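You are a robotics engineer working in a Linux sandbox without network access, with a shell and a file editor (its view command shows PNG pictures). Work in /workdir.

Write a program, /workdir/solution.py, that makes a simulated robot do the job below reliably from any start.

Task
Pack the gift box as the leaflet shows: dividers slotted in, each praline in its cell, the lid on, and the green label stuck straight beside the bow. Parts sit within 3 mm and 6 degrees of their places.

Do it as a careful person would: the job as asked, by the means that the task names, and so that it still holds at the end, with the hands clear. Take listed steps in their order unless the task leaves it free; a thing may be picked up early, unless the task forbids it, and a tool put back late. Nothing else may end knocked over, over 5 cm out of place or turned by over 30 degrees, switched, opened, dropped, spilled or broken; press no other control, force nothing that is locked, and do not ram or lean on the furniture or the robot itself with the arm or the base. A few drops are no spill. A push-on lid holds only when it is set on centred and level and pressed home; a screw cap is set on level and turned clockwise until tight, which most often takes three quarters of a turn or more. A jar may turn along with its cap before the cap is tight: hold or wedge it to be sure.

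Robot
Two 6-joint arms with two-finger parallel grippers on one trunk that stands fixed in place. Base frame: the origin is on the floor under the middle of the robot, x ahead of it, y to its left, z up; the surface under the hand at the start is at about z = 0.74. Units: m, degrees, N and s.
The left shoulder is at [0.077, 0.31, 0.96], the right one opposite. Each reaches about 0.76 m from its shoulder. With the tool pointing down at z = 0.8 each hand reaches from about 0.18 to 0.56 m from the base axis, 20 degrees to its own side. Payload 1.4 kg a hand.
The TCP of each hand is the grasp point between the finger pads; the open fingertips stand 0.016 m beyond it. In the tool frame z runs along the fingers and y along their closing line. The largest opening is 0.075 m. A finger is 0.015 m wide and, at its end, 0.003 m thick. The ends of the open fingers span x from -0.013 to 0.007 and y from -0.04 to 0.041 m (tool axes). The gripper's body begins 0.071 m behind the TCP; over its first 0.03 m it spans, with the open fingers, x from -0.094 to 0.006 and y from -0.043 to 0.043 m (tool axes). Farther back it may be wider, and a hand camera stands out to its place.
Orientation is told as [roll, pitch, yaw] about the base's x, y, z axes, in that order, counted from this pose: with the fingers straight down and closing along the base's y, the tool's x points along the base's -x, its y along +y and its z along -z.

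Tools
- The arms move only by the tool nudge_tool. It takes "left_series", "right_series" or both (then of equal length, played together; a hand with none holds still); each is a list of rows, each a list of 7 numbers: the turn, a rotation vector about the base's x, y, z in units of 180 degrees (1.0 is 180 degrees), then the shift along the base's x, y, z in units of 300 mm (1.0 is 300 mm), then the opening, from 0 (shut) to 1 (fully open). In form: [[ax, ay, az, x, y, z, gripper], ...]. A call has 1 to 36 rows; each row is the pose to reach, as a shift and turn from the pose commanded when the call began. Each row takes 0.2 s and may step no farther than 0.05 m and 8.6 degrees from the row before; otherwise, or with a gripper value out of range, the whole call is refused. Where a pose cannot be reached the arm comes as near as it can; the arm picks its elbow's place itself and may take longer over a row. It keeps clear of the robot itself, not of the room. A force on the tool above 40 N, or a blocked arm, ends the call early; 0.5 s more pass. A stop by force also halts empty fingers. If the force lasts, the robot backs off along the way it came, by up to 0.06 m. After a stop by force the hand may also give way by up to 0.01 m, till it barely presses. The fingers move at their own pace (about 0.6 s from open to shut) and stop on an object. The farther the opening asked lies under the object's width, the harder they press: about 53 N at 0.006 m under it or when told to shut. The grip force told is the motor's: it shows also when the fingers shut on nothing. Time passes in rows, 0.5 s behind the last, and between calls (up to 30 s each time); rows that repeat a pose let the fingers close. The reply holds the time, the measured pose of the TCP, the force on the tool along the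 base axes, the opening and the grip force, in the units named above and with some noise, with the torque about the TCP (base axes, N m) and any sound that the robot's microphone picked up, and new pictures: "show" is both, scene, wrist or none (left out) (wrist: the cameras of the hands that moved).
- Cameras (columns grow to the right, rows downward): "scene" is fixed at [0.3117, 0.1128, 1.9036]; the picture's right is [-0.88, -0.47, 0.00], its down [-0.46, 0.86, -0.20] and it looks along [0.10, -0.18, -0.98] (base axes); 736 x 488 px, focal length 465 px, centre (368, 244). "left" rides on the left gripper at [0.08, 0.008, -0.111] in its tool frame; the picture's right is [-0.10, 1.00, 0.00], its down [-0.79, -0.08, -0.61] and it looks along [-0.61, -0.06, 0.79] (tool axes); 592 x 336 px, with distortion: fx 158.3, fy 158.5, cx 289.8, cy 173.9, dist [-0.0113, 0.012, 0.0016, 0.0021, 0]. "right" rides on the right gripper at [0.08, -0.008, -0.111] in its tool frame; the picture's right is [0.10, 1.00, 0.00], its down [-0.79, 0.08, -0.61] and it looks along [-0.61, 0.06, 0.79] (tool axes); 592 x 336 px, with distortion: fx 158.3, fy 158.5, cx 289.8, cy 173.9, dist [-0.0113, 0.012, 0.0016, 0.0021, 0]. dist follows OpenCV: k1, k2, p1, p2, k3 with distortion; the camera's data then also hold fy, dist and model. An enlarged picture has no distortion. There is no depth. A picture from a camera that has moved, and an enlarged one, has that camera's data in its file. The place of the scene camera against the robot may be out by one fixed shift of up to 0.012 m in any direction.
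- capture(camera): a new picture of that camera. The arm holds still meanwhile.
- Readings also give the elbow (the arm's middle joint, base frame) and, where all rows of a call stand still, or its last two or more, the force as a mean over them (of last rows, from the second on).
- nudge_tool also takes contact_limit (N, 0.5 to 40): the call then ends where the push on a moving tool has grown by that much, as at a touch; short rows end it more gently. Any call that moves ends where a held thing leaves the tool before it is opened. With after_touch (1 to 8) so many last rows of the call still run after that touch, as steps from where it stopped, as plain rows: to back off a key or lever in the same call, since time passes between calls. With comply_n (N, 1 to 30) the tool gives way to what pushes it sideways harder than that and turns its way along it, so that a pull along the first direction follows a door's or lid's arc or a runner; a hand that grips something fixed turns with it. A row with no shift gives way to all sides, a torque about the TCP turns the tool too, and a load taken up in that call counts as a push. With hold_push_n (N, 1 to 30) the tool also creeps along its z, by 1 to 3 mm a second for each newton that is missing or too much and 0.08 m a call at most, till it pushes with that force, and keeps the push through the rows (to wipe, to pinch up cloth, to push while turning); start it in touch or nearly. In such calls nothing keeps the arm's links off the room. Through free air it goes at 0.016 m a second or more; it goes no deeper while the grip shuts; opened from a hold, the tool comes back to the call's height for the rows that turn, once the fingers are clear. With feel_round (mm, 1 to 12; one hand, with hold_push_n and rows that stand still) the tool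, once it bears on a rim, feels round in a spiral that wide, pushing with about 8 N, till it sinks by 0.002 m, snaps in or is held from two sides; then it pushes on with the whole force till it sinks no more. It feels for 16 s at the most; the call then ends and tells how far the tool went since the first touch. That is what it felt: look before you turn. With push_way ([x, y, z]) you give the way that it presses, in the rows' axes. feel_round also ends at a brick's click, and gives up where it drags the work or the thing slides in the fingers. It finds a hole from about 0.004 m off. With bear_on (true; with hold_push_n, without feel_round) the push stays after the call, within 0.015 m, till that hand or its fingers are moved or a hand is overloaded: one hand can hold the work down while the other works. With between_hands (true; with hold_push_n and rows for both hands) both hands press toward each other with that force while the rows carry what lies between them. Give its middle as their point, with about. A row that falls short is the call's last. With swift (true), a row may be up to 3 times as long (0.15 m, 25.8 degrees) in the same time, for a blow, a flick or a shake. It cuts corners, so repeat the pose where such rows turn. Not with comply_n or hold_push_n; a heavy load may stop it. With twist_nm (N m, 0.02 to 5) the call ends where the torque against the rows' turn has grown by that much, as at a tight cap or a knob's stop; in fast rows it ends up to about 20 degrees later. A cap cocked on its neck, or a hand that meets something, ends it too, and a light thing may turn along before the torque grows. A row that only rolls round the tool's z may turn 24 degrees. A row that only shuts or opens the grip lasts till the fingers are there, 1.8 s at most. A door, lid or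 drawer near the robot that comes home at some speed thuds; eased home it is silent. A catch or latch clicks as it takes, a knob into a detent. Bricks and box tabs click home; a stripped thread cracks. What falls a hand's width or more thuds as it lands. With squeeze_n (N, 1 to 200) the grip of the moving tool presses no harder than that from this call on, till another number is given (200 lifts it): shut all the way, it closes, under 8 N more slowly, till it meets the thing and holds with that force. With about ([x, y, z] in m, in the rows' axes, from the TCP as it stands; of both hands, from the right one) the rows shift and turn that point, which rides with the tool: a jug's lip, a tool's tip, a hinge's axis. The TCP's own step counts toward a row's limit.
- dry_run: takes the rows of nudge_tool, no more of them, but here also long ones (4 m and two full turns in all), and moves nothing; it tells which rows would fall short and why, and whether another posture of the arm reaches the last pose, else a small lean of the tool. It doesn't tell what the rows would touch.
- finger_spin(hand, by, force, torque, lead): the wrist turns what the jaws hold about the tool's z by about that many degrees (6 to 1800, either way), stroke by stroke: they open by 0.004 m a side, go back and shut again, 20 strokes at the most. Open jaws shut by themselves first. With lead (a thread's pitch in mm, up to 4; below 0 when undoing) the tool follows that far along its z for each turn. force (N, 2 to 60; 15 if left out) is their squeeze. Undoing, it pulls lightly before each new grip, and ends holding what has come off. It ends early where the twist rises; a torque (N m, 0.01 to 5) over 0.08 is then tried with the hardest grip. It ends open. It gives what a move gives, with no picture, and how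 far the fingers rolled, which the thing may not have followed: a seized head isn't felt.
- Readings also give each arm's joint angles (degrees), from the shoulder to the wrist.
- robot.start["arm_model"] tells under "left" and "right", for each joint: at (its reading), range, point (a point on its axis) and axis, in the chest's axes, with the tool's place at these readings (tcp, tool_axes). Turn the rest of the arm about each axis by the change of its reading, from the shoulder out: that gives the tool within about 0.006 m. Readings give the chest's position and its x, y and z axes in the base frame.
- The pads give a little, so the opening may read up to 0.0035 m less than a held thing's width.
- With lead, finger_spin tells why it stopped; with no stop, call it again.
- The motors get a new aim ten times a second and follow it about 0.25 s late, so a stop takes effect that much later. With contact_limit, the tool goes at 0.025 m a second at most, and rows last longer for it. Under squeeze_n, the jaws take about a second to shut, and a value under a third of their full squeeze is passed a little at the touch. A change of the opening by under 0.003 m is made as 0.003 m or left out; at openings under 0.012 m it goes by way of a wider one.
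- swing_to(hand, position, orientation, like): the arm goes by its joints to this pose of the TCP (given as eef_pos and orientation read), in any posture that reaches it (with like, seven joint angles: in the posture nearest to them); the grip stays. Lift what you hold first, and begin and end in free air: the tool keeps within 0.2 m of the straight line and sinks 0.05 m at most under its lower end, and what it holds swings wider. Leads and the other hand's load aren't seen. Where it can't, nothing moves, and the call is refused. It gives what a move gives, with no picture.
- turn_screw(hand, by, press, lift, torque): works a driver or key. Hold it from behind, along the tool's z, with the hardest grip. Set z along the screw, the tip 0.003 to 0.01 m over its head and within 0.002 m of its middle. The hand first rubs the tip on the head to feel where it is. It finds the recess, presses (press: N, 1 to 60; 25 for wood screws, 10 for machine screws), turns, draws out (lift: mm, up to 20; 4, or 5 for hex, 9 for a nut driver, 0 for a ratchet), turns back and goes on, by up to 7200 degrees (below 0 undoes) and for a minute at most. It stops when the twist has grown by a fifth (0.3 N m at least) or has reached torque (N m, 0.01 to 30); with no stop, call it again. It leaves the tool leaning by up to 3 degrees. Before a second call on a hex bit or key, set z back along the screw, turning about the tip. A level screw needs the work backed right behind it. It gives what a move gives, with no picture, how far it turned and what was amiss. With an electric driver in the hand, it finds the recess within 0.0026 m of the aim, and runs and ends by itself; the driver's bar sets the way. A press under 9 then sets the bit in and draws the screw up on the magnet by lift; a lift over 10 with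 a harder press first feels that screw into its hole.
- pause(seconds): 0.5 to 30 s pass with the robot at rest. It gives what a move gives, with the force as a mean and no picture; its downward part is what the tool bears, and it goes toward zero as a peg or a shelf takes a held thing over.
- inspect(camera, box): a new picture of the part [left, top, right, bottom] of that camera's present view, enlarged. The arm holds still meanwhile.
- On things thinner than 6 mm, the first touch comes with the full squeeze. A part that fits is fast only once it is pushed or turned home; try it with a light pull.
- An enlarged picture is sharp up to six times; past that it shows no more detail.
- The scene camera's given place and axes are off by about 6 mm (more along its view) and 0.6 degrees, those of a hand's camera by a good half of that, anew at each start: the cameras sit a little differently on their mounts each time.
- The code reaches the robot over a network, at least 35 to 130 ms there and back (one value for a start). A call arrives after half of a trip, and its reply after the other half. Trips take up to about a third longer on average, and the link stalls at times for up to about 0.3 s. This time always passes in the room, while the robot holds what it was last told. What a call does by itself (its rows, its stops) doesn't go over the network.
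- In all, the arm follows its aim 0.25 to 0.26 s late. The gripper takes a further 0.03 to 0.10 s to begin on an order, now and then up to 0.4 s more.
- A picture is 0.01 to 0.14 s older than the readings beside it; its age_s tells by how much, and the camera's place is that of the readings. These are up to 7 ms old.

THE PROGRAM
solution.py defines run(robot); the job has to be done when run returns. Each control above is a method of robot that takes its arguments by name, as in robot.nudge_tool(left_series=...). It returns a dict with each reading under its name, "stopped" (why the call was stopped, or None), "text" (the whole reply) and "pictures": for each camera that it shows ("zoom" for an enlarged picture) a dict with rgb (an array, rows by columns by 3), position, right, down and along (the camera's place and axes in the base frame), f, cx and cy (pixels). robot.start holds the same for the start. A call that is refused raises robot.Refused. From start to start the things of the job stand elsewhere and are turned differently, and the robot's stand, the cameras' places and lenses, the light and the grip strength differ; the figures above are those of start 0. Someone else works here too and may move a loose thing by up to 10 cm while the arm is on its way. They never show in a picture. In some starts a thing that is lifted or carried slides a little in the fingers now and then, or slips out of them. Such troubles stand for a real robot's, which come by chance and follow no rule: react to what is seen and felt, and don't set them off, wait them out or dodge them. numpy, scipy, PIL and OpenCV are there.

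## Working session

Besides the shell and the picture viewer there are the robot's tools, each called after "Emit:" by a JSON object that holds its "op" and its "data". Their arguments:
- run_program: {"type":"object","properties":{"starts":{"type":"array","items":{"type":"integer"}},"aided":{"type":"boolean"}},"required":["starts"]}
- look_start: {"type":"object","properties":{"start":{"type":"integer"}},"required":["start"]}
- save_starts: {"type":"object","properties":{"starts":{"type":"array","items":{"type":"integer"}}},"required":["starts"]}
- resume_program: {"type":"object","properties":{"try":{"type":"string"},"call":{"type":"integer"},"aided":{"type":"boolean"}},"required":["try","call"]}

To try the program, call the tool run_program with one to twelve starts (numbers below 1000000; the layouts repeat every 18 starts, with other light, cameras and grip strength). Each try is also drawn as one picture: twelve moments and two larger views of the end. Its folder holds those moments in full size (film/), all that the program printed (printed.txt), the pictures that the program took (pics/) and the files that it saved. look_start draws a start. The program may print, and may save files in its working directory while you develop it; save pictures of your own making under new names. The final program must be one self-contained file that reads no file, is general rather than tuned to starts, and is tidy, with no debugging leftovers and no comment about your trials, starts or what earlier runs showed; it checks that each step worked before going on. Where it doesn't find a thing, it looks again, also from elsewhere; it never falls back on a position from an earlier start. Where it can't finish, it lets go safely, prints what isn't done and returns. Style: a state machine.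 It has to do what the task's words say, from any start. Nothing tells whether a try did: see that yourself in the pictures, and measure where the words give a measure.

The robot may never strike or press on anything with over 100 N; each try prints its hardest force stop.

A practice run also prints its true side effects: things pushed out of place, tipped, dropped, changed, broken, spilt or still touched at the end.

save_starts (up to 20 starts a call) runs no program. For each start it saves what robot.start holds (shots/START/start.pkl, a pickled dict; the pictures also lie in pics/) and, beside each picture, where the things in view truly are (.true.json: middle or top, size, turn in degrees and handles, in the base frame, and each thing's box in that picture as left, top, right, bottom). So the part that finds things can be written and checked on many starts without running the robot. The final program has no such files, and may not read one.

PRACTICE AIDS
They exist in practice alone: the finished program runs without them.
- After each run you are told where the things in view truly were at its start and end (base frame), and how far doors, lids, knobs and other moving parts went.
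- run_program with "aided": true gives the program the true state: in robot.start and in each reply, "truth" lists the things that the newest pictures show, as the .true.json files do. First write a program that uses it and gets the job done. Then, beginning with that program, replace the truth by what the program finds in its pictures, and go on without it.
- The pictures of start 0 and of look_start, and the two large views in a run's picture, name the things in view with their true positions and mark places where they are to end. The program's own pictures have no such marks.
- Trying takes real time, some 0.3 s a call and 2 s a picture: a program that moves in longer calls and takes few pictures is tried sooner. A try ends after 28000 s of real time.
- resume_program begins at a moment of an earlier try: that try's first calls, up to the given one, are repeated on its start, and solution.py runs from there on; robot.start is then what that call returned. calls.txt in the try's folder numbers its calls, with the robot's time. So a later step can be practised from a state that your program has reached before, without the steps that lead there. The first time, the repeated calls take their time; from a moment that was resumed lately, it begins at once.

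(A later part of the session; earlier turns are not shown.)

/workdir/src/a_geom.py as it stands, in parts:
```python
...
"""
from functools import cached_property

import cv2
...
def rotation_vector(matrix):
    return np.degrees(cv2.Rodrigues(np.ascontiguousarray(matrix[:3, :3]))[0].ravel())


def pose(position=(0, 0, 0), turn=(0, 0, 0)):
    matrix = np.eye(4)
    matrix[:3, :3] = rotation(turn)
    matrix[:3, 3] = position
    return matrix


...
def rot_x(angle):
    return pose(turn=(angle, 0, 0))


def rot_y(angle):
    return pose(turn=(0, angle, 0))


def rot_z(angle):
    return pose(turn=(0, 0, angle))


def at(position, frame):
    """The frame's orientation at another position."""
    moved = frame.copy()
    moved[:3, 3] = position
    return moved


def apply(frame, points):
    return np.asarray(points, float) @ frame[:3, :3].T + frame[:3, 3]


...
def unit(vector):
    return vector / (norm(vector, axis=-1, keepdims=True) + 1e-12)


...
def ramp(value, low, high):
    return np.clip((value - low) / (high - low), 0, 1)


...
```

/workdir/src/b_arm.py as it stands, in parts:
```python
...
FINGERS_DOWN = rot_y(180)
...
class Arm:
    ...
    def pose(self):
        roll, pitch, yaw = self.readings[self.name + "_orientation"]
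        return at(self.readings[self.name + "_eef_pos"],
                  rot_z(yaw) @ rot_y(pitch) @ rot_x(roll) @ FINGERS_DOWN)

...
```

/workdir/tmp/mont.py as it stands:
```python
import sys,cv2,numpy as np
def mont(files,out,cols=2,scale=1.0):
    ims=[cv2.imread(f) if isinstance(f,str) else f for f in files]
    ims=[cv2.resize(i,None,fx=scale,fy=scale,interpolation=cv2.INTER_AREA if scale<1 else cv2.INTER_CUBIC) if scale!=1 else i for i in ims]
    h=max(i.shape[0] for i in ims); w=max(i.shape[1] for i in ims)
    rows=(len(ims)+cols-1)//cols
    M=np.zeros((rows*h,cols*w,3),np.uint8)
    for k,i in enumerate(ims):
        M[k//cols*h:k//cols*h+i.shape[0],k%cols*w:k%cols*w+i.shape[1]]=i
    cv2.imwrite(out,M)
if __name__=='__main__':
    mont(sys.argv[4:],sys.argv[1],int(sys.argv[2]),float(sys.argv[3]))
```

View /workdir/tmp/a.png

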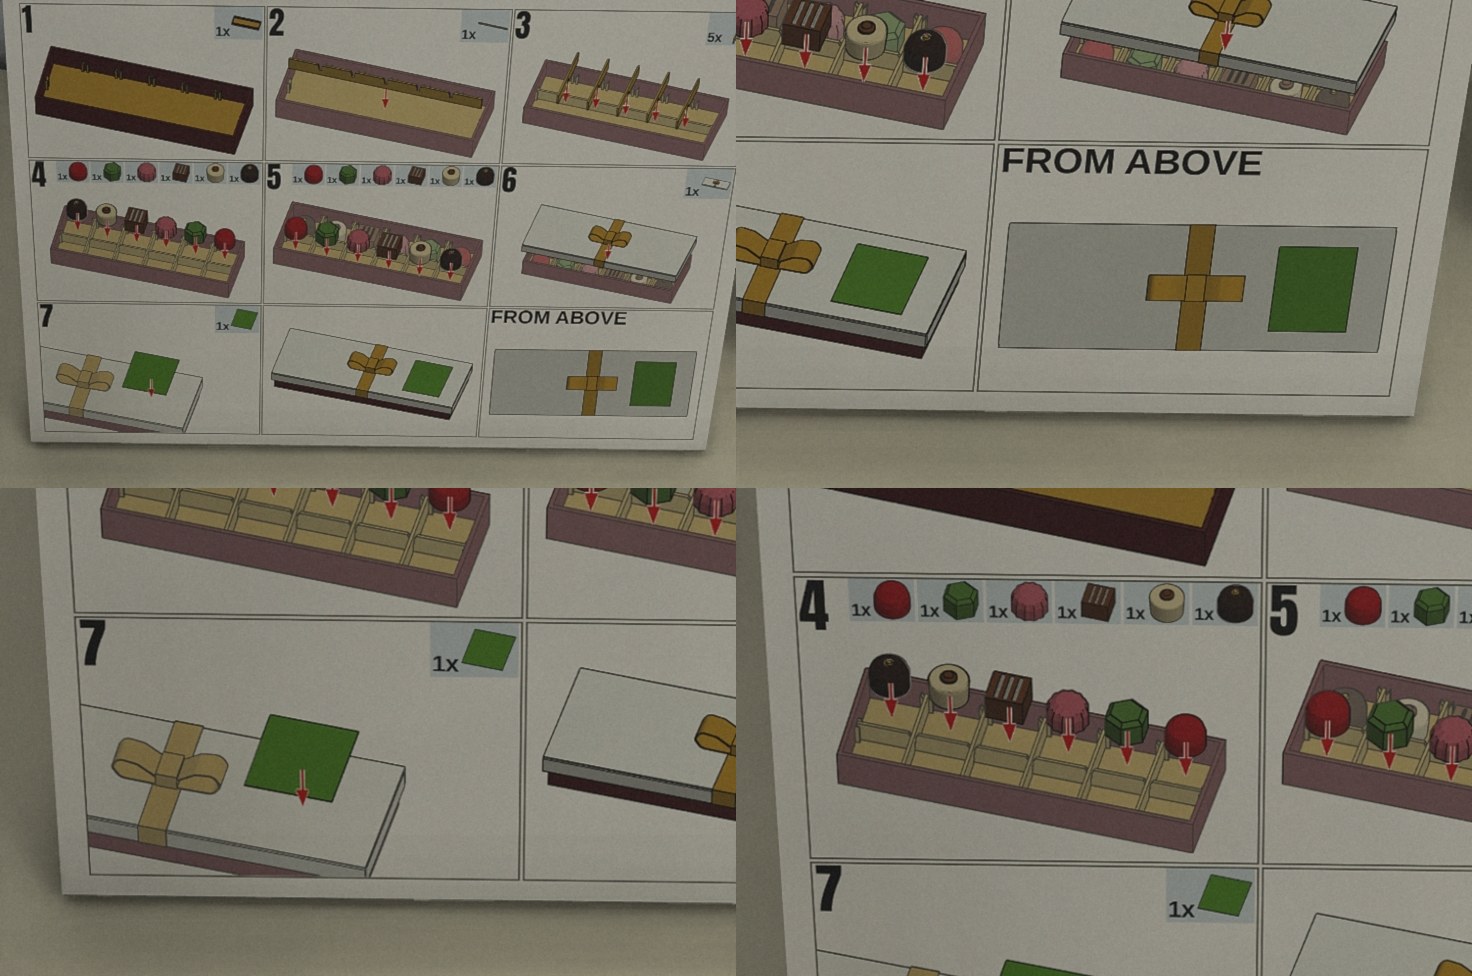

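View /workdir/tmp/b.png

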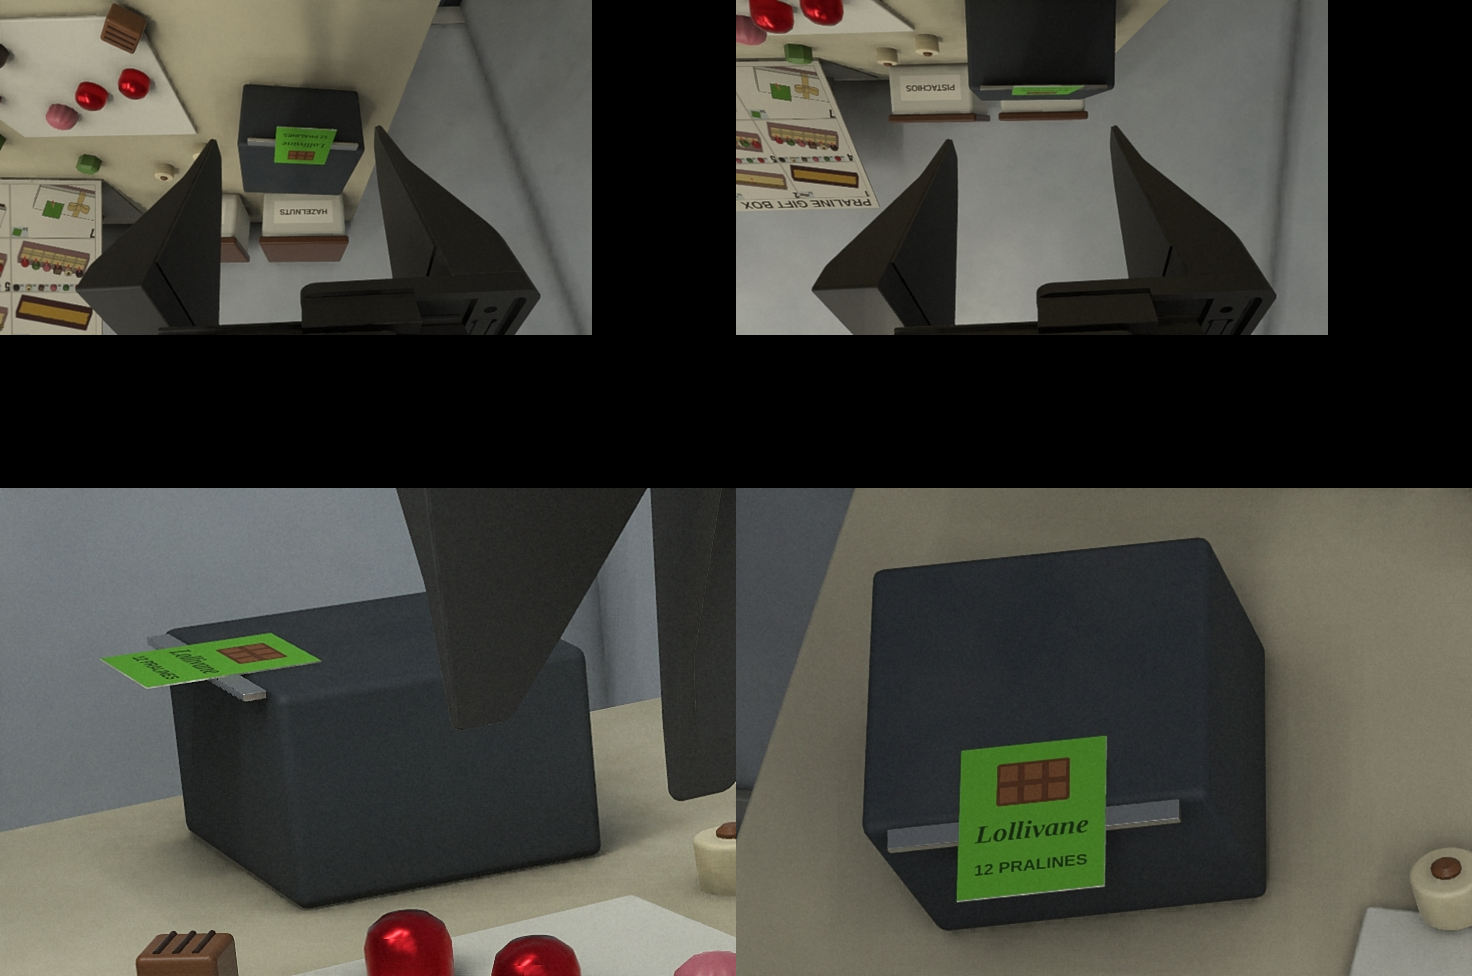

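```bash
cd /workdir && python3 tmp/mont.py tmp/a.png 2 1 runs/006_start8/fa.png runs/006_start8/fb.png runs/006_start8/own1.png runs/006_start8/own2.png; ls runs/006_start8/film; python3 - <<'E'
import json,glob,numpy as np
D=[]
for i in range(18):
    t=json.load(open(glob.glob(f'shots/{i}/pics/*scene*.true.json')[0]))['things']
    d=[min(np.hypot(x['centre'][0]-.06,x['centre'][1]-s*.3) for s in (1,-1)) for x in t if 'praline' in x['name'] and 'box' not in x['name']]
    b=[x for x in t if 'box' in x['name']]
    print(i,np.round(sorted(d),2), b and (b[0]['centre'][:2],b[0]['yaw']))
E
```

```text
00_0s.png
01_8s.png
02_8s.png
03_13s.png
04_13s.png
05_20s.png
06_20s.png
07_26s.png
08_26s.png
09_31s.png
10_31s.png
11_36s.png
0 [0.31 0.37 0.38 0.51 0.53 0.57 0.57 0.62 0.62] ([0.352, -0.109], -53.0)
1 [0.27 0.32 0.37 0.47 0.53 0.56 0.57 0.57 0.59] ([0.471, -0.16], -101.0)
2 [0.42 0.51 0.52 0.55 0.58 0.59 0.62 0.66 0.72] ([0.491, -0.157], -99.0)
3 [0.44 0.45 0.47 0.48 0.52 0.55 0.58 0.62 0.62] ([0.392, -0.178], -106.0)
4 [0.36 0.39 0.47 0.47 0.57 0.59 0.61 0.67 0.74] ([0.536, -0.131], 92.0)
5 [0.39 0.41 0.42 0.45 0.49 0.53 0.53 0.56 0.65] ([0.384, -0.087], -54.0)
6 [0.27 0.39 0.41 0.43 0.52 0.57 0.58 0.58 0.61] ([0.467, -0.151], -87.0)
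7 [0.28 0.35 0.38 0.44 0.51 0.52 0.57 0.59 0.62] ([0.402, -0.07], -23.0)
8 [0.4  0.41 0.45 0.47 0.53 0.54 0.61 0.66 0.67] ([0.39, -0.141], 58.0)
9 [0.37 0.37 0.39 0.42 0.45 0.51 0.59 0.59 0.65] ([0.469, -0.128], -88.0)
10 [0.27 0.34 0.36 0.46 0.52 0.54 0.54 0.56 0.62] ([0.357, -0.073], 38.0)
11 [0.3  0.33 0.38 0.42 0.55 0.56 0.61 0.61 0.61] ([0.399, -0.184], -180.0)
12 [0.27 0.31 0.38 0.4  0.4  0.44 0.45 0.48 0.67] ([0.402, -0.098], 82.0)
13 [0.34 0.37 0.37 0.43 0.49 0.5  0.54 0.61 0.63] ([0.435, -0.001], -26.0)
14 [0.26 0.34 0.38 0.4  0.46 0.5  0.54 0.63 0.63] ([0.378, -0.089], 118.0)
15 [0.41 0.42 0.46 0.49 0.51 0.54 0.55 0.63 0.65] ([0.331, -0.112], 100.0)
16 [0.33 0.4  0.42 0.43 0.51 0.55 0.55 0.56 0.58] ([0.408, -0.129], 69.0)
17 [0.36 0.39 0.44 0.49 0.54 0.56 0.58 0.59 0.61] ([0.411, -0.224], 152.0)
```

View /workdir/tmp/a.png

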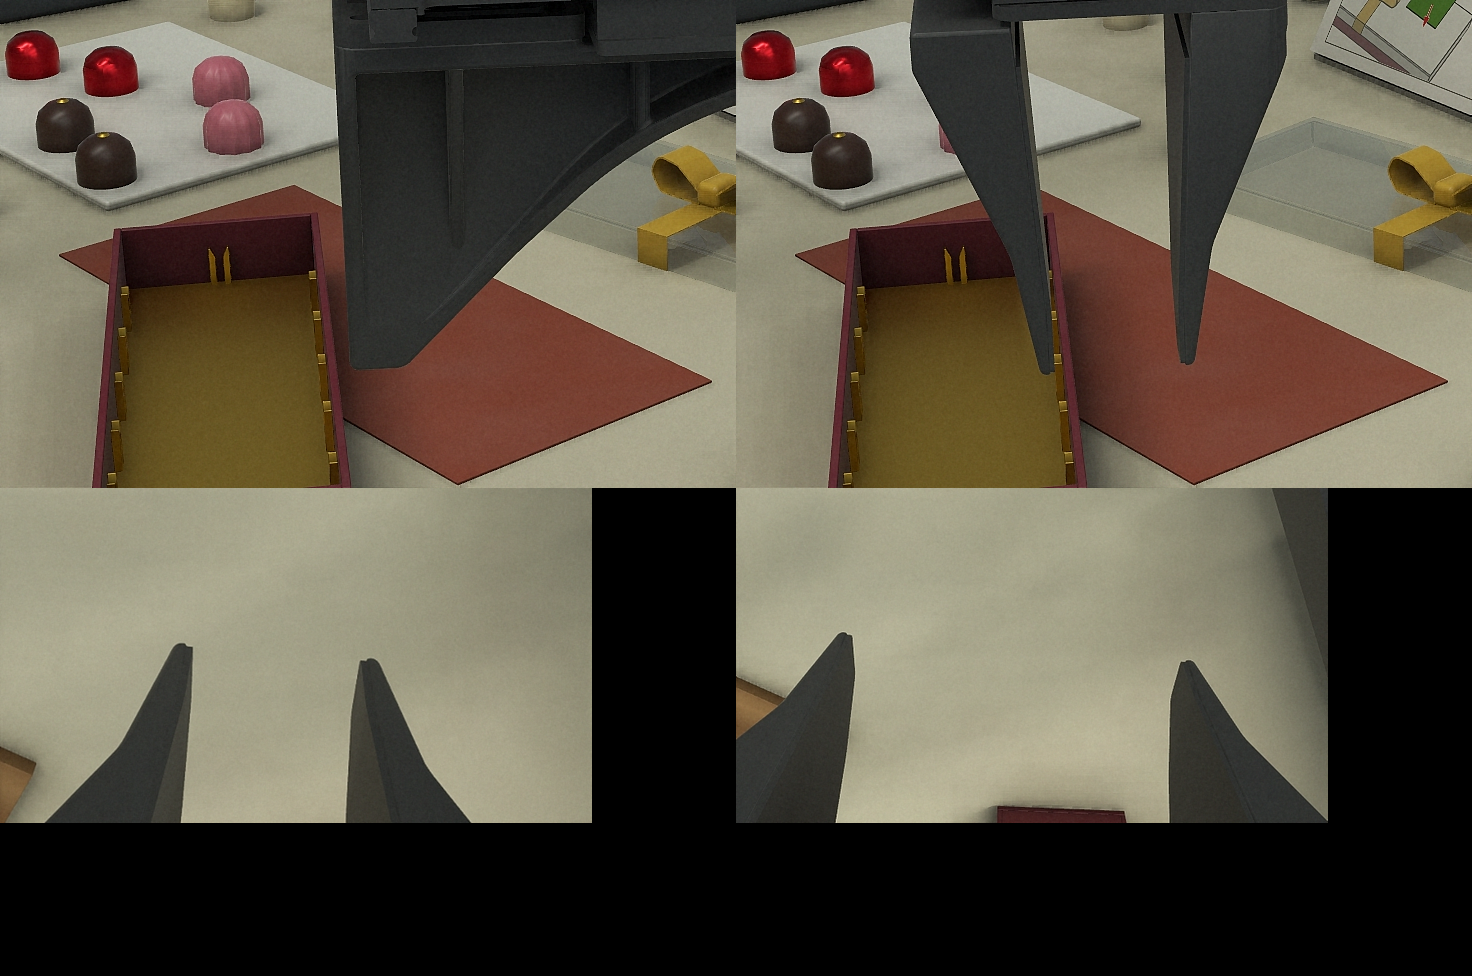

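```bash
cd /workdir && python3 - <<'E'
import cv2,numpy as np,pickle
ims=[]
for i in (8,5,3):
    im=pickle.load(open(f'shots/{i}/start.pkl','rb'))['pictures']['scene']['rgb'][:,:,::-1]
    ims.append(im)
ims.append(cv2.resize(cv2.imread('runs/006_start8/film/05_20s.png'),(736,488)))
cv2.imwrite('tmp/a.png',np.vstack([np.hstack(ims[:2]),np.hstack(ims[2:])]))
E
```

```text
(no output)
```

View /workdir/tmp/a.png

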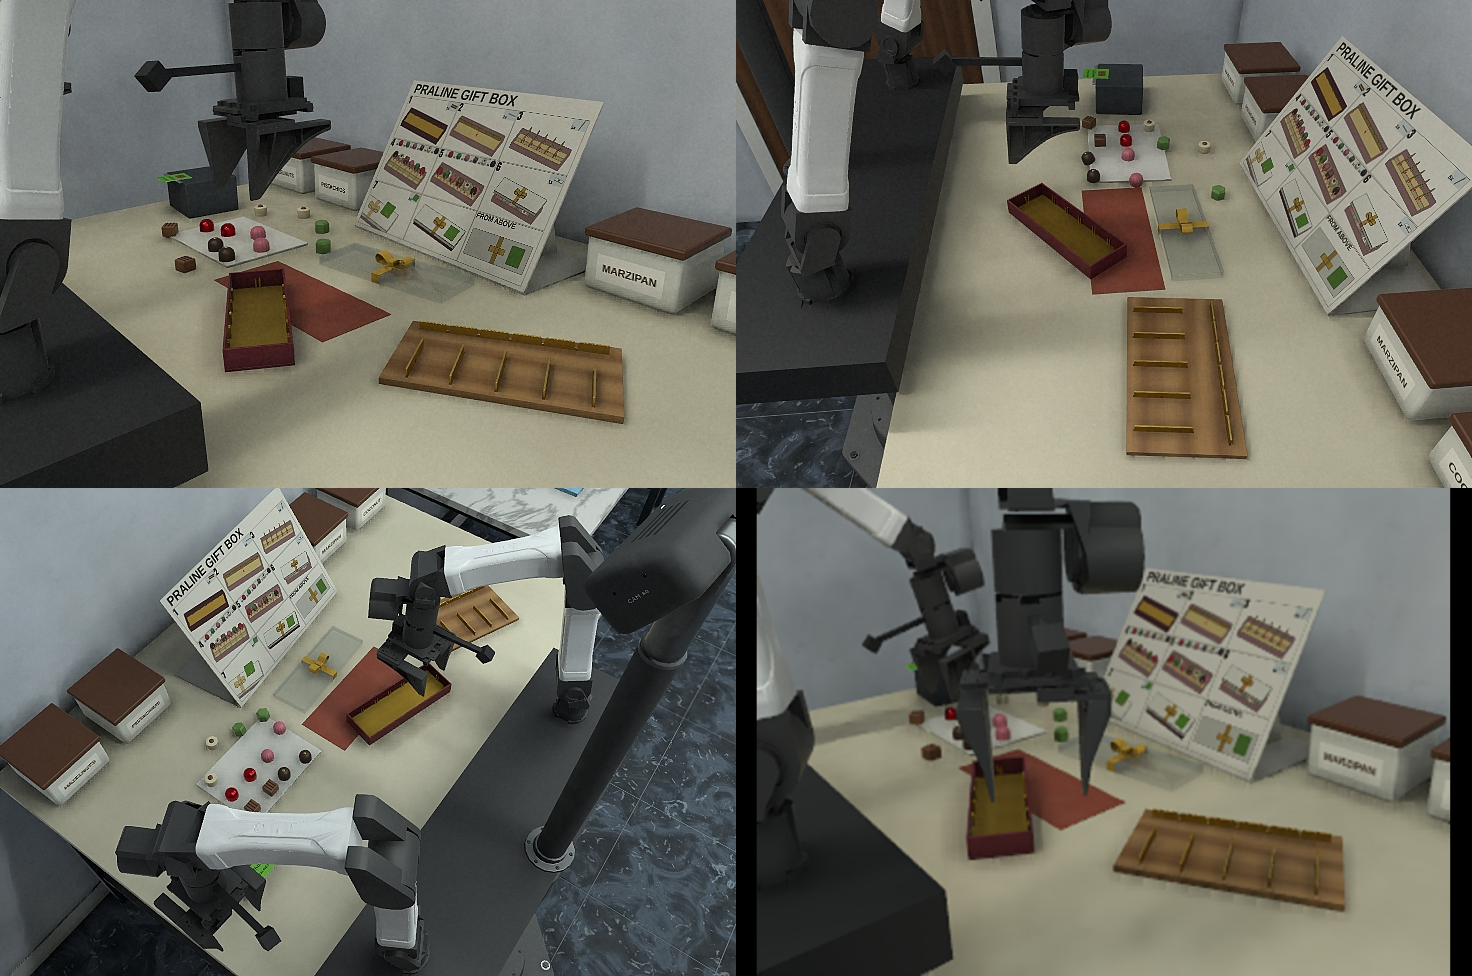

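```bash
cd /workdir
cat > src/c_vision.py <<'E'


# ---------------------------------------------------------------------------- pictures

class View:
    """An undistorted picture with its camera's pose and soft masks of the parts' colours."""

    def __init__(self, picture, camera=None, tool=None):
        self.rgb = picture["rgb"].astype(np.float32)
        self.size = np.array(self.rgb.shape[1::-1])
        self.focal = picture["f"]
        self.centre = np.array([picture["cx"], picture["cy"]]) - 0.5
        self.camera = stated_camera(picture) if camera is None else camera
        self.tool = tool
        soft = cv2.GaussianBlur(self.rgb, (0, 0), 0.8) + 4
        self.u, self.v = np.log(soft[..., 0] / soft[..., 1]), np.log(soft[..., 2] / soft[..., 1])
        self.light = soft.mean(2)

    def pixels(self, seen):
        return seen[..., :2] / np.maximum(seen[..., 2:], 1e-3) * self.focal + self.centre

    def project(self, points):
        return self.pixels(apply(inv(self.camera), points))

    def holds(self, pixels, border=0):
        return ((pixels >= border) & (pixels <= self.size - 1 - border)).all(-1)

    @staticmethod
    def sample(image, pixels):
        pixels = pixels.astype(np.float32)
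        return cv2.remap(image, pixels[..., 0], pixels[..., 1], cv2.INTER_LINEAR)

    def mask(self, name):
        """A colour's mask; 'not a b' is whatever shows neither those colours nor the hand."""
        first, *others = name.split()
        if first != "not":
            return getattr(self, first)
        return np.prod([1 - getattr(self, other) for other in others], axis=0)

#MASKS
    @cached_property
    def reddish(self):
        return ramp(self.u, 0.25, 0.45) * ramp(self.v, -0.6, -0.4)

    @cached_property
    def mat(self):
        return self.reddish * ramp(-self.v, 0.05, 0.15) * ramp(self.light, 42, 55)

    @cached_property
    def maroon(self):
        return self.reddish - self.mat

    @cached_property
    def gold(self):
        return ramp(-self.v, 0.5, 0.8) * ramp(self.u, -0.1, 0) * ramp(-self.u, -0.7, -0.55)

    @cached_property
    def hand(self):
        return ramp(-np.hypot(self.u, self.v), -0.3, -0.2) * ramp(-self.light, -85, -70)


def stated_camera(picture):
    left, _, right = np.linalg.svd(np.array([picture["right"], picture["down"], picture["along"]]).T)
    camera = pose(picture["position"])
    camera[:3, :3] = left @ right
    return camera


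def edge(start, end, inward, step=0.002, trim=0.002):
    """Rows of (point, direction, way to the inside) along a straight edge of a model."""
    start, end = np.array(start, float), np.array(end, float)
    length, direction = norm(end - start), unit(end - start)
    along = np.linspace(trim, length - trim, max(1, int(length / step)))[:, None]
    return np.hstack([start + along * direction, np.tile([*direction, *inward], (len(along), 1))])


def outline(corners, eye, step=0.002):
    """The edges that bound a convex body as seen from the eye."""
    middle = corners.mean(0)
    forward = unit(middle - eye)
    across = np.linalg.svd(forward[None])[2][1:]
    flat = (corners - eye) @ across.T / ((corners - eye) @ forward)[:, None]
    ring = corners[cv2.convexHull(flat.astype(np.float32), returnPoints=False).ravel()]
    return np.vstack([edge(a, b, middle - a, step, min(step, norm(b - a)) / 2)
                      for a, b in zip(ring, np.roll(ring, 1, axis=0))])


def find_steps(view, pixels, normals, inside, outside, reach):
    """Along each normal, the place where the inside colour gives way to the outside one."""
    offsets = np.arange(-reach - 4, reach + 4.01, 0.5)
    lines = pixels[:, None] + normals[:, None] * offsets[:, None]
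    count, rows = len(offsets) - 16, np.arange(len(pixels))

    def moved(values, by):
        return values[:, 8 + by:8 + by + count]
    inner, outer, colours = (view.sample(image, lines) for image in (inside, outside, view.rgb))
    match = np.minimum(moved(inner, -6) + moved(inner, -4), moved(outer, 4) + moved(outer, 6)) / 2
    contrast = norm(moved(colours, 2) - moved(colours, -2), axis=2)
    score = (match > 0.5) * match * contrast / (contrast + 15) * (1 - 0.3 * np.abs(offsets[8:-8]) / reach)
    best = score.argmax(1)
    profile = colours[rows[:, None], best[:, None] + np.arange(3, 14)]
    change = profile[:, -1] - profile[:, 0]
    slope = np.maximum((np.diff(profile, axis=1) * change[:, None]).sum(2), 0) ** 2
    offset = offsets[best + 8] + slope @ (np.arange(10) / 2 - 2.25) / (slope.sum(1) + 1e-9)
    found = pixels + normals * offset[:, None]
    return found, (score[rows, best] > 0) & view.holds(found, 4) & (norm(change, axis=1) > 10)


@dataclass
class Fit:
    pose: np.ndarray
    covariance: np.ndarray
    hits: int
    share: float


def as_vector(frame):
    return np.r_[frame[:3, 3], rotation_vector(frame)]


def track(view, model, guess, spread, reaches=(16, 8, 4, 2, 2)):
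    """Fits a model's edges to a picture, starting from a guess with this spread in its own axes.

    model(eye) lists (edge rows, inside colour, outside colour) as seen from the eye.
    """
    prior = inv(view.camera) @ guess
    seen, stiffness = prior, np.diag(1 / np.square(spread))
    for reach in reaches:
        matches, total = [], 0
        for rows, inside, outside in model(inv(seen)[:3, 3]):
            pixels, ahead, inward = (view.pixels(apply(seen, rows[:, :3] + 1e-4 * step))
                                     for step in (0, rows[:, 3:6], unit(rows[:, 6:9])))
            normals = unit(ahead - pixels)[:, ::-1] * [1, -1]
            normals *= np.sign(((pixels - inward) * normals).sum(1))[:, None]
            found, good = find_steps(view, pixels, normals, view.mask(inside), view.mask(outside), reach)
            matches.append(np.hstack([rows[:, :3], found, normals])[good])
            total += len(rows)
        points, found, normals = np.split(np.vstack(matches), [3, 5], axis=1)
        for turn in range(6):
            scale = max(0.4, 0.4 * reach / 2 ** turn, reach / 10)
            moved = apply(seen, points)
            misses = ((view.pixels(moved) - found) * normals).sum(1)
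            by_shift = np.c_[normals, -(normals * moved[:, :2]).sum(1) / moved[:, 2]]
            by_shift = by_shift * (view.focal / moved[:, 2:]) @ seen[:3, :3]
            slopes = np.c_[by_shift, np.radians(np.cross(points, by_shift))]
            weights = 1 / (1 + (misses / scale) ** 2) ** 2 / (6 * scale ** 2)
            curvature = slopes.T @ (slopes * weights[:, None]) + stiffness
            step = np.linalg.solve(curvature, slopes.T @ (weights * misses) + stiffness @ as_vector(inv(prior) @ seen))
            seen = seen @ pose(-step[:3], -step[3:])
    hits = int((np.abs(misses) < 0.9).sum())
    TRACE(view, points, found, misses, seen)  #DEV
    return Fit(view.camera @ seen, inv(curvature), hits, hits / total)
E
python3 - <<'E'
import re
p='/workdir/src/a_geom.py';s=open(p).read()
s=s.replace("from functools import cached_property\n","from dataclasses import dataclass\nfrom functools import cached_property\n")
open(p,'w').write(s)
E
cat > dev/base.py <<'E'
# loads the src modules into the caller's namespace: exec(open('/workdir/dev/base.py').read())
import glob,pickle,json,sys,time
for _f in sorted(glob.glob('/workdir/src/*.py')): exec(compile(open(_f).read(),_f,'exec'))
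np.set_printoptions(precision=2,suppress=True,linewidth=200)
LAST={}
def TRACE(view,points,found,misses,seen): LAST.update(view=view,points=points,found=found,misses=misses,seen=seen)
def drawn(k=1,box=None):
    im=cv2.resize(LAST['view'].rgb[:,:,::-1].astype(np.uint8),None,fx=k,fy=k,interpolation=cv2.INTER_CUBIC)
    for q,m in zip(LAST['found'],LAST['misses']): cv2.circle(im,tuple(int(round(c)) for c in (q+.5)*k-.5),1 if k>1 else 0,(0,255,0) if abs(m)<.9 else (255,0,255),-1)
    return im if box is None else im[box[1]*k:box[3]*k,box[0]*k:box[2]*k]
def read_pose(rd,h):
    r,p,y=rd[h+'_orientation']; return at(rd[h+'_eef_pos'],rot_z(y)@rot_y(p)@rot_x(r)@FINGERS_DOWN)
def sheet(ims,cols,name='/workdir/tmp/a.png'):
    h=max(i.shape[0] for i in ims);w=max(i.shape[1] for i in ims);rows=(len(ims)+cols-1)//cols;S=np.zeros((rows*h,cols*w,3),np.uint8)
    for k,i in enumerate(ims):
        if i.ndim==2: i=np.repeat((i*255).clip(0,255)[...,None],3,2)
        S[k//cols*h:k//cols*h+i.shape[0],k%cols*w:k%cols*w+i.shape[1]]=i
    cv2.imwrite(name,S)
E
cat > dev/f1.py <<'E'
exec(open('/workdir/dev/base.py').read())
L={e['name']:e for e in pickle.load(open('/workdir/runs/006_start8/log.pkl','rb'))}
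ims=[]
for n in ('own1','own2'):
    e=L[n];h=e['cam'];T=read_pose(e['read'],h);v=View(e['pic']);print(h,e['read'][h+'_opening'],v.focal,v.centre,e['pic']['position'],e['pic']['right']);print(np.round(inv(T)@v.camera,4).tolist())
    hh=e['read'][h+'_opening']/2
    for s in (-1,1):
        c=v.project(apply(T,[.006,s*hh,.016])).astype(int);x0,y0=c[0]-45,c[1]-25
        im=cv2.resize((v.rgb[y0:y0+120,x0:x0+90,::-1]*1.5).clip(0,255).astype(np.uint8),None,fx=4,fy=4,interpolation=cv2.INTER_CUBIC);ims.append(im)
sheet(ims,4)
E
python3 dev/f1.py
```

```text
right 0.027 926.7 [294.8 257.1] [ 0.21 -0.52  1.04] [-0.88  0.47 -0.  ]
[[0.0972, -0.7874, -0.6088, 0.0803], [0.9953, 0.0776, 0.0586, -0.0079], [0.0011, -0.6116, 0.7912, -0.1108], [0.0, 0.0, 0.0, 1.0]]
right 0.0748 659.4 [295.6 225.4] [ 0.21 -0.52  1.04] [-0.89  0.46  0.  ]
[[0.0982, -0.7866, -0.6096, 0.0805], [0.9952, 0.0783, 0.0593, -0.0083], [0.0011, -0.6125, 0.7905, -0.1108], [0.0, 0.0, 0.0, 1.0]]
```

View /workdir/tmp/a.png

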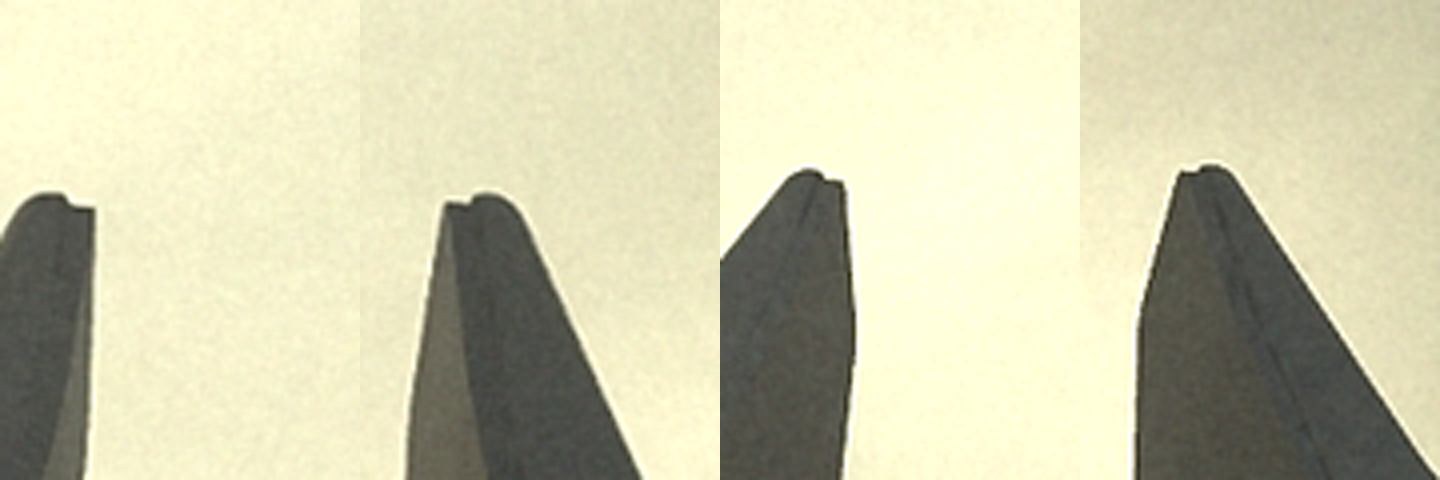

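```bash
cd /workdir && cat > dev/f2.py <<'E'
exec(open('/workdir/dev/base.py').read())
from scipy.optimize import least_squares
L={e['name']:e for e in pickle.load(open('/workdir/runs/006_start8/log.pkl','rb'))}
M0=inv(read_pose(L['own1']['read'],'right'))@View(L['own1']['pic']).camera
def poly(p,h,s):
    t0,sl,zp,xc,ang,xs,xp=p
    a=np.radians(ang)
    return [([xs,s*(h+t0+sl*.003),.013],[xs,s*(h+t0+sl*.022),-.006]),([xp-.001,s*h,zp],[xc+.001,s*h,zp]),([xc-.002*np.cos(a),s*h,zp-.002*np.sin(a)],[xc-.018*np.cos(a),s*h,zp-.018*np.sin(a)]),([xs,s*(h+.0016),.016],[xs,s*(h+.0024),.016])]
obs=[]
x=np.r_[np.zeros(6),.003,.21,.0152,-.005,45,.006,.006]
for rnd,reach in enumerate((14,5,3)):
  obs=[];ims=[]
  for n in ('own1','own2'):
    v=View(L[n]['pic'],M0@pose(x[:3],x[3:6]));h=L[n]['read']['right_opening']/2
    if rnd==0:
        x[:3]=inv(M0)[:3,:3]@[-.002,.0015,-.001]*0
    F=[]
    for s in (-1,1):
        for k,(a,b) in enumerate(poly(x[6:],h,s)):
            E=edge(a,b,[[0,-s,0],[0,s,0],[0,s,0],[0,0,-1]][k],.0005 if k<3 else .0002,0)
            px,ah,iw=(v.project(E[:,:3]+1e-4*d) for d in (0,E[:,3:6],E[:,6:9]));nn=unit(ah-px)[:,::-1]*[1,-1];nn*=np.sign(((px-iw)*nn).sum(1))[:,None]
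            f,g=find_steps(v,px,nn,v.hand,1-v.hand,reach*2);obs.append((n,h,s,k,f[g]));F.append(f[g])
    LAST.update(view=v,found=np.vstack(F),misses=np.zeros(999));ims.append(drawn(2,(80,100,500,336)))
  V={n:View(L[n]['pic']) for n in ('own1','own2')}
  def res(x):
    o=[x[:3]/.01,x[3:6]/.3,[(x[11]-.006)/1e-4,(x[12]-.006)/1e-4]]
    for n,h,s,k,f in obs:
        v=V[n];a,b=v.pixels(apply(inv(M0@pose(x[:3],x[3:6])),poly(x[6:],h,s)[k]));d=unit(b-a);o.append(((f-a)@[d[1],-d[0]])/.3)
    return np.concatenate(o)
  r=least_squares(res,x,x_scale=[.001]*3+[1]*3+[.001,.1,.001,.001,5,.001,.001],loss='soft_l1');x=r.x
  print(np.round(x*([1e3]*3+[1]*3+[1e3,1,1e3,1e3,1,1e3,1e3]),3),np.sqrt(np.mean(r.fun**2)),len(r.fun))
print(np.sqrt(np.diag(inv(r.jac.T@r.jac)))*([1e3]*3+[1]*3+[1e3,1,1e3,1e3,1,1e3,1e3]))
sheet(ims,2)
E
python3 dev/f2.py
```

```text
[ 3.19 -4.47 -2.4  -0.13  0.19  0.26  3.1   0.18 17.22 -4.72 47.15  6.    6.  ] 4.427151799278174 275
[ 2.97 -2.93 -3.71  0.08  0.27  0.26  2.86  0.18 15.62 -4.87 47.92  6.    6.  ] 0.45681280449102535 367
[ 2.96 -2.86 -3.71  0.1   0.28  0.27  2.86  0.18 15.6  -4.86 47.81  6.    6.  ] 0.37733092087294656 367
[0.08 0.61 0.1  0.23 0.03 0.02 0.02 0.   0.1  0.16 0.47 0.1  0.1 ]
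```

View /workdir/tmp/a.png

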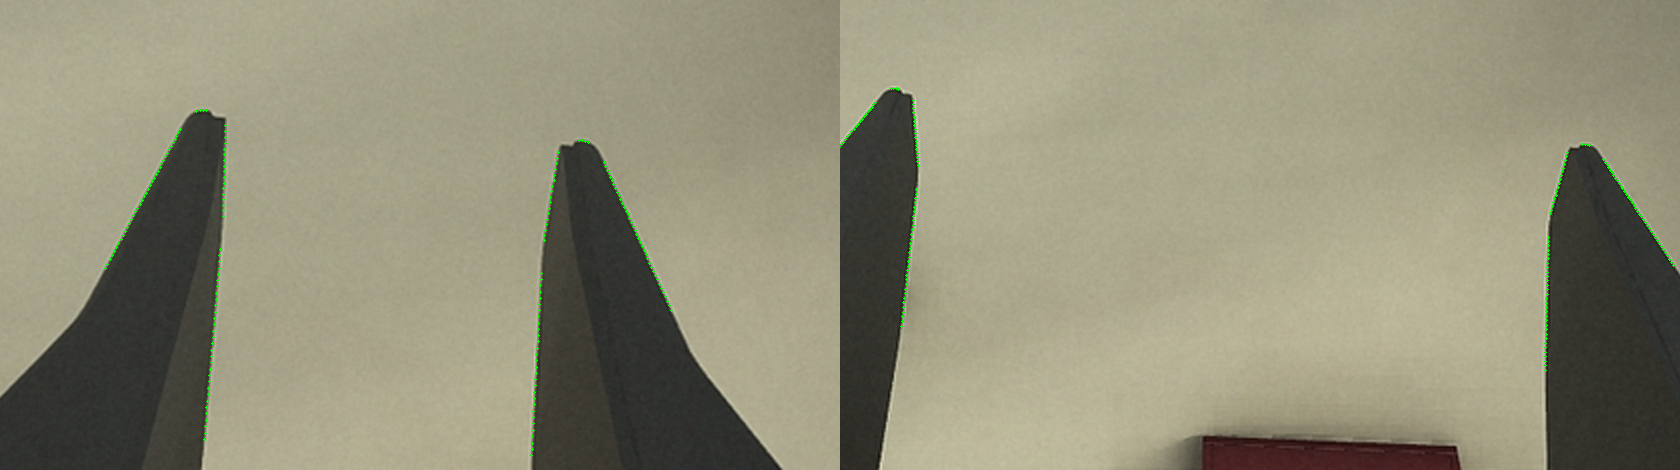

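```bash
cd /workdir && python3 - <<'E'
import json,glob,pickle,numpy as np
for i in range(18):
    t=json.load(open(glob.glob(f'shots/{i}/pics/*scene*.true.json')[0]))['things'];s=pickle.load(open(f'shots/{i}/start.pkl','rb'))
    print(i,min(x['foot_top_z'][0] for x in t),s['chest position'],np.array(s['chest axes']).ravel()[[1,2,5]],s['left_eef_pos'],s['right_eef_pos'],s['left_orientation'], s['right_opening'])
E
cat dev/e3.py | head -60
```

```text
0 0.74 [0.0001, 0.0001, 0.96] [0. 0. 0.] [0.2681, 0.4529, 0.9562] [0.3015, -0.1386, 1.0037] [-0.2, 0.6, 0.6] 0.0751
1 0.74 [0.0001, 0.0, 0.9602] [0. 0. 0.] [0.2781, 0.4387, 0.956] [0.3277, -0.219, 0.9573] [0.0, 1.1, 0.5] 0.075
2 0.74 [0.0002, 0.0001, 0.9599] [0. 0. 0.] [0.2668, 0.4525, 0.9548] [0.2887, -0.1651, 1.0154] [0.1, 1.4, 0.7] 0.0751
3 0.739 [-0.0, 0.0001, 0.9601] [0. 0. 0.] [0.2748, 0.4442, 0.9931] [0.3009, -0.142, 0.9576] [0.4, 0.4, 0.6] 0.0749
4 0.74 [0.0, -0.0001, 0.9601] [0. 0. 0.] [0.2679, 0.452, 0.9561] [0.3069, -0.1257, 1.0016] [0.0, 1.1, 0.6] 0.0751
5 0.738 [0.0001, -0.0, 0.96] [0. 0. 0.] [0.3546, 0.1755, 0.9584] [0.3145, -0.1067, 0.9586] [0.3, -0.3, -0.4] 0.075
6 0.739 [-0.0001, 0.0, 0.9601] [0. 0. 0.] [0.2733, 0.4456, 0.9994] [0.2964, -0.1506, 0.9901] [0.3, 0.7, 0.6] 0.0749
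7 0.739 [0.0001, 0.0, 0.9601] [0. 0. 0.] [0.2348, 0.4926, 0.9769] [0.2842, -0.4276, 0.9555] [0.5, 0.3, 0.6] 0.075
8 0.74 [-0.0001, 0.0001, 0.9602] [0. 0. 0.] [0.2669, 0.4584, 0.9553] [0.3405, -0.1969, 0.9588] [0.0, 0.5, 0.6] 0.075
9 0.74 [0.0001, -0.0001, 0.96] [0. 0. 0.] [0.2594, 0.4667, 0.9549] [0.2985, -0.1479, 0.9825] [0.2, 0.7, 0.7] 0.075
10 0.739 [0.0001, -0.0001, 0.96] [0. 0. 0.] [0.2482, 0.4812, 1.007] [0.3136, -0.105, 0.9587] [0.1, 0.0, 0.6] 0.075
11 0.74 [-0.0, 0.0, 0.9602] [0. 0. 0.] [0.2746, 0.4392, 0.9558] [0.2798, -0.1809, 1.0033] [0.1, 1.0, 0.6] 0.075
12 0.739 [-0.0001, 0.0001, 0.96] [0. 0. 0.] [0.3418, 0.1986, 0.9579] [0.3036, -0.1326, 0.9848] [-0.1, -0.1, -0.3] 0.075
13 0.74 [0.0, 0.0, 0.9601] [0. 0. 0.] [0.3273, 0.2229, 0.9878] [0.2917, -0.4139, 1.0002] [0.3, -0.2, -0.5] 0.0749
14 0.739 [-0.0, -0.0, 0.9599] [0. 0. 0.] [0.2497, 0.4808, 0.9558] [0.2721, -0.4469, 0.9558] [0.2, 0.8, 0.5] 0.075
15 0.739 [-0.0001, 0.0001, 0.9602] [0. 0. 0.] [0.2571, 0.4704, 0.9799] [0.3114, -0.1184, 0.9879] [0.2, 0.4, 0.5] 0.0749
16 0.738 [0.0001, 0.0002, 0.9601] [0. 0. 0.] [0.3123, 0.5356, 0.9589] [0.2686, -0.4519, 0.9562] [0.9, -0.1, 0.8] 0.075
17 0.738 [-0.0001, -0.0001, 0.9601] [0. 0. 0.] [0.3224, 0.0937, 0.9584] [0.3205, -0.2289, 0.958] [0.4, -0.4, -0.4] 0.0749
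def run(robot):
    x=X(robot); v=robot.start['pictures']['scene']
    def sz(name,P,w=61):
        c=np.array([v['right'],v['down'],v['along']])@(np.array(P)-v['position']); u=c[:2]/c[2]*v['f']+[v['cx'],v['cy']]
        x.pic(name,'scene',[u[0]-w,u[1]-w*.663,u[0]+w,u[1]+w*.663])
    for name,u in dict(lid=(395,272),disp=(200,190),pr1=(225,232),pr2=(290,228),rack1=(440,360),rack2=(570,375)).items():
        w=90 if name=='lid' else 61
        x.pic(name,'scene',[u[0]-w,u[1]-w*.663,u[0]+w,u[1]+w*.663])
    P=np.array([.25,-.45,.93]); az=np.degrees(np.arctan2(P[1]-v['position'][1],P[0]-v['position'][0]))
    x.reach('right',P,Rz(az-90)@Rx(0)@R0,g=0); sz('fa',P+[0,0,.02],100)
    x.reach('right',P,Rz(az)@R0,g=.36); sz('fb',P+[0,0,.02],100)
    x.pic('own1','right',[240,130,340,187])
    x.rel('right',g=1,hold=4); x.pic('own2','right',[220,120,360,200])
    # dispenser close-ups by left
    x.reach('left',[.42,.42,.90],Ry(-25)@R0); x.pic('d0','left',[142,90,438,258])
    x.reach('left',[.42,.42,.86],Ry(-60)@R0); x.pic('d1','left',[142,90,438,258])
    x.reach('left',[.48,.2,.83],Ry(-15)@R0); x.pic('p0','left',[191,118,389,230])
    x.reach('right',[.45,-.3,.90],Ry(-20)@R0);x.reach('right',[.55,-.42,.81],Ry(-20)@R0); x.pic('r0','right',[142,90,438,258])
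    x.reach('right',[.55,-.25,.85],Ry(-20)@R0);x.reach('right',[.58,-.12,.82],Ry(-25)@R0); x.pic('l0','right',[142,90,438,258])
    x.save()
```

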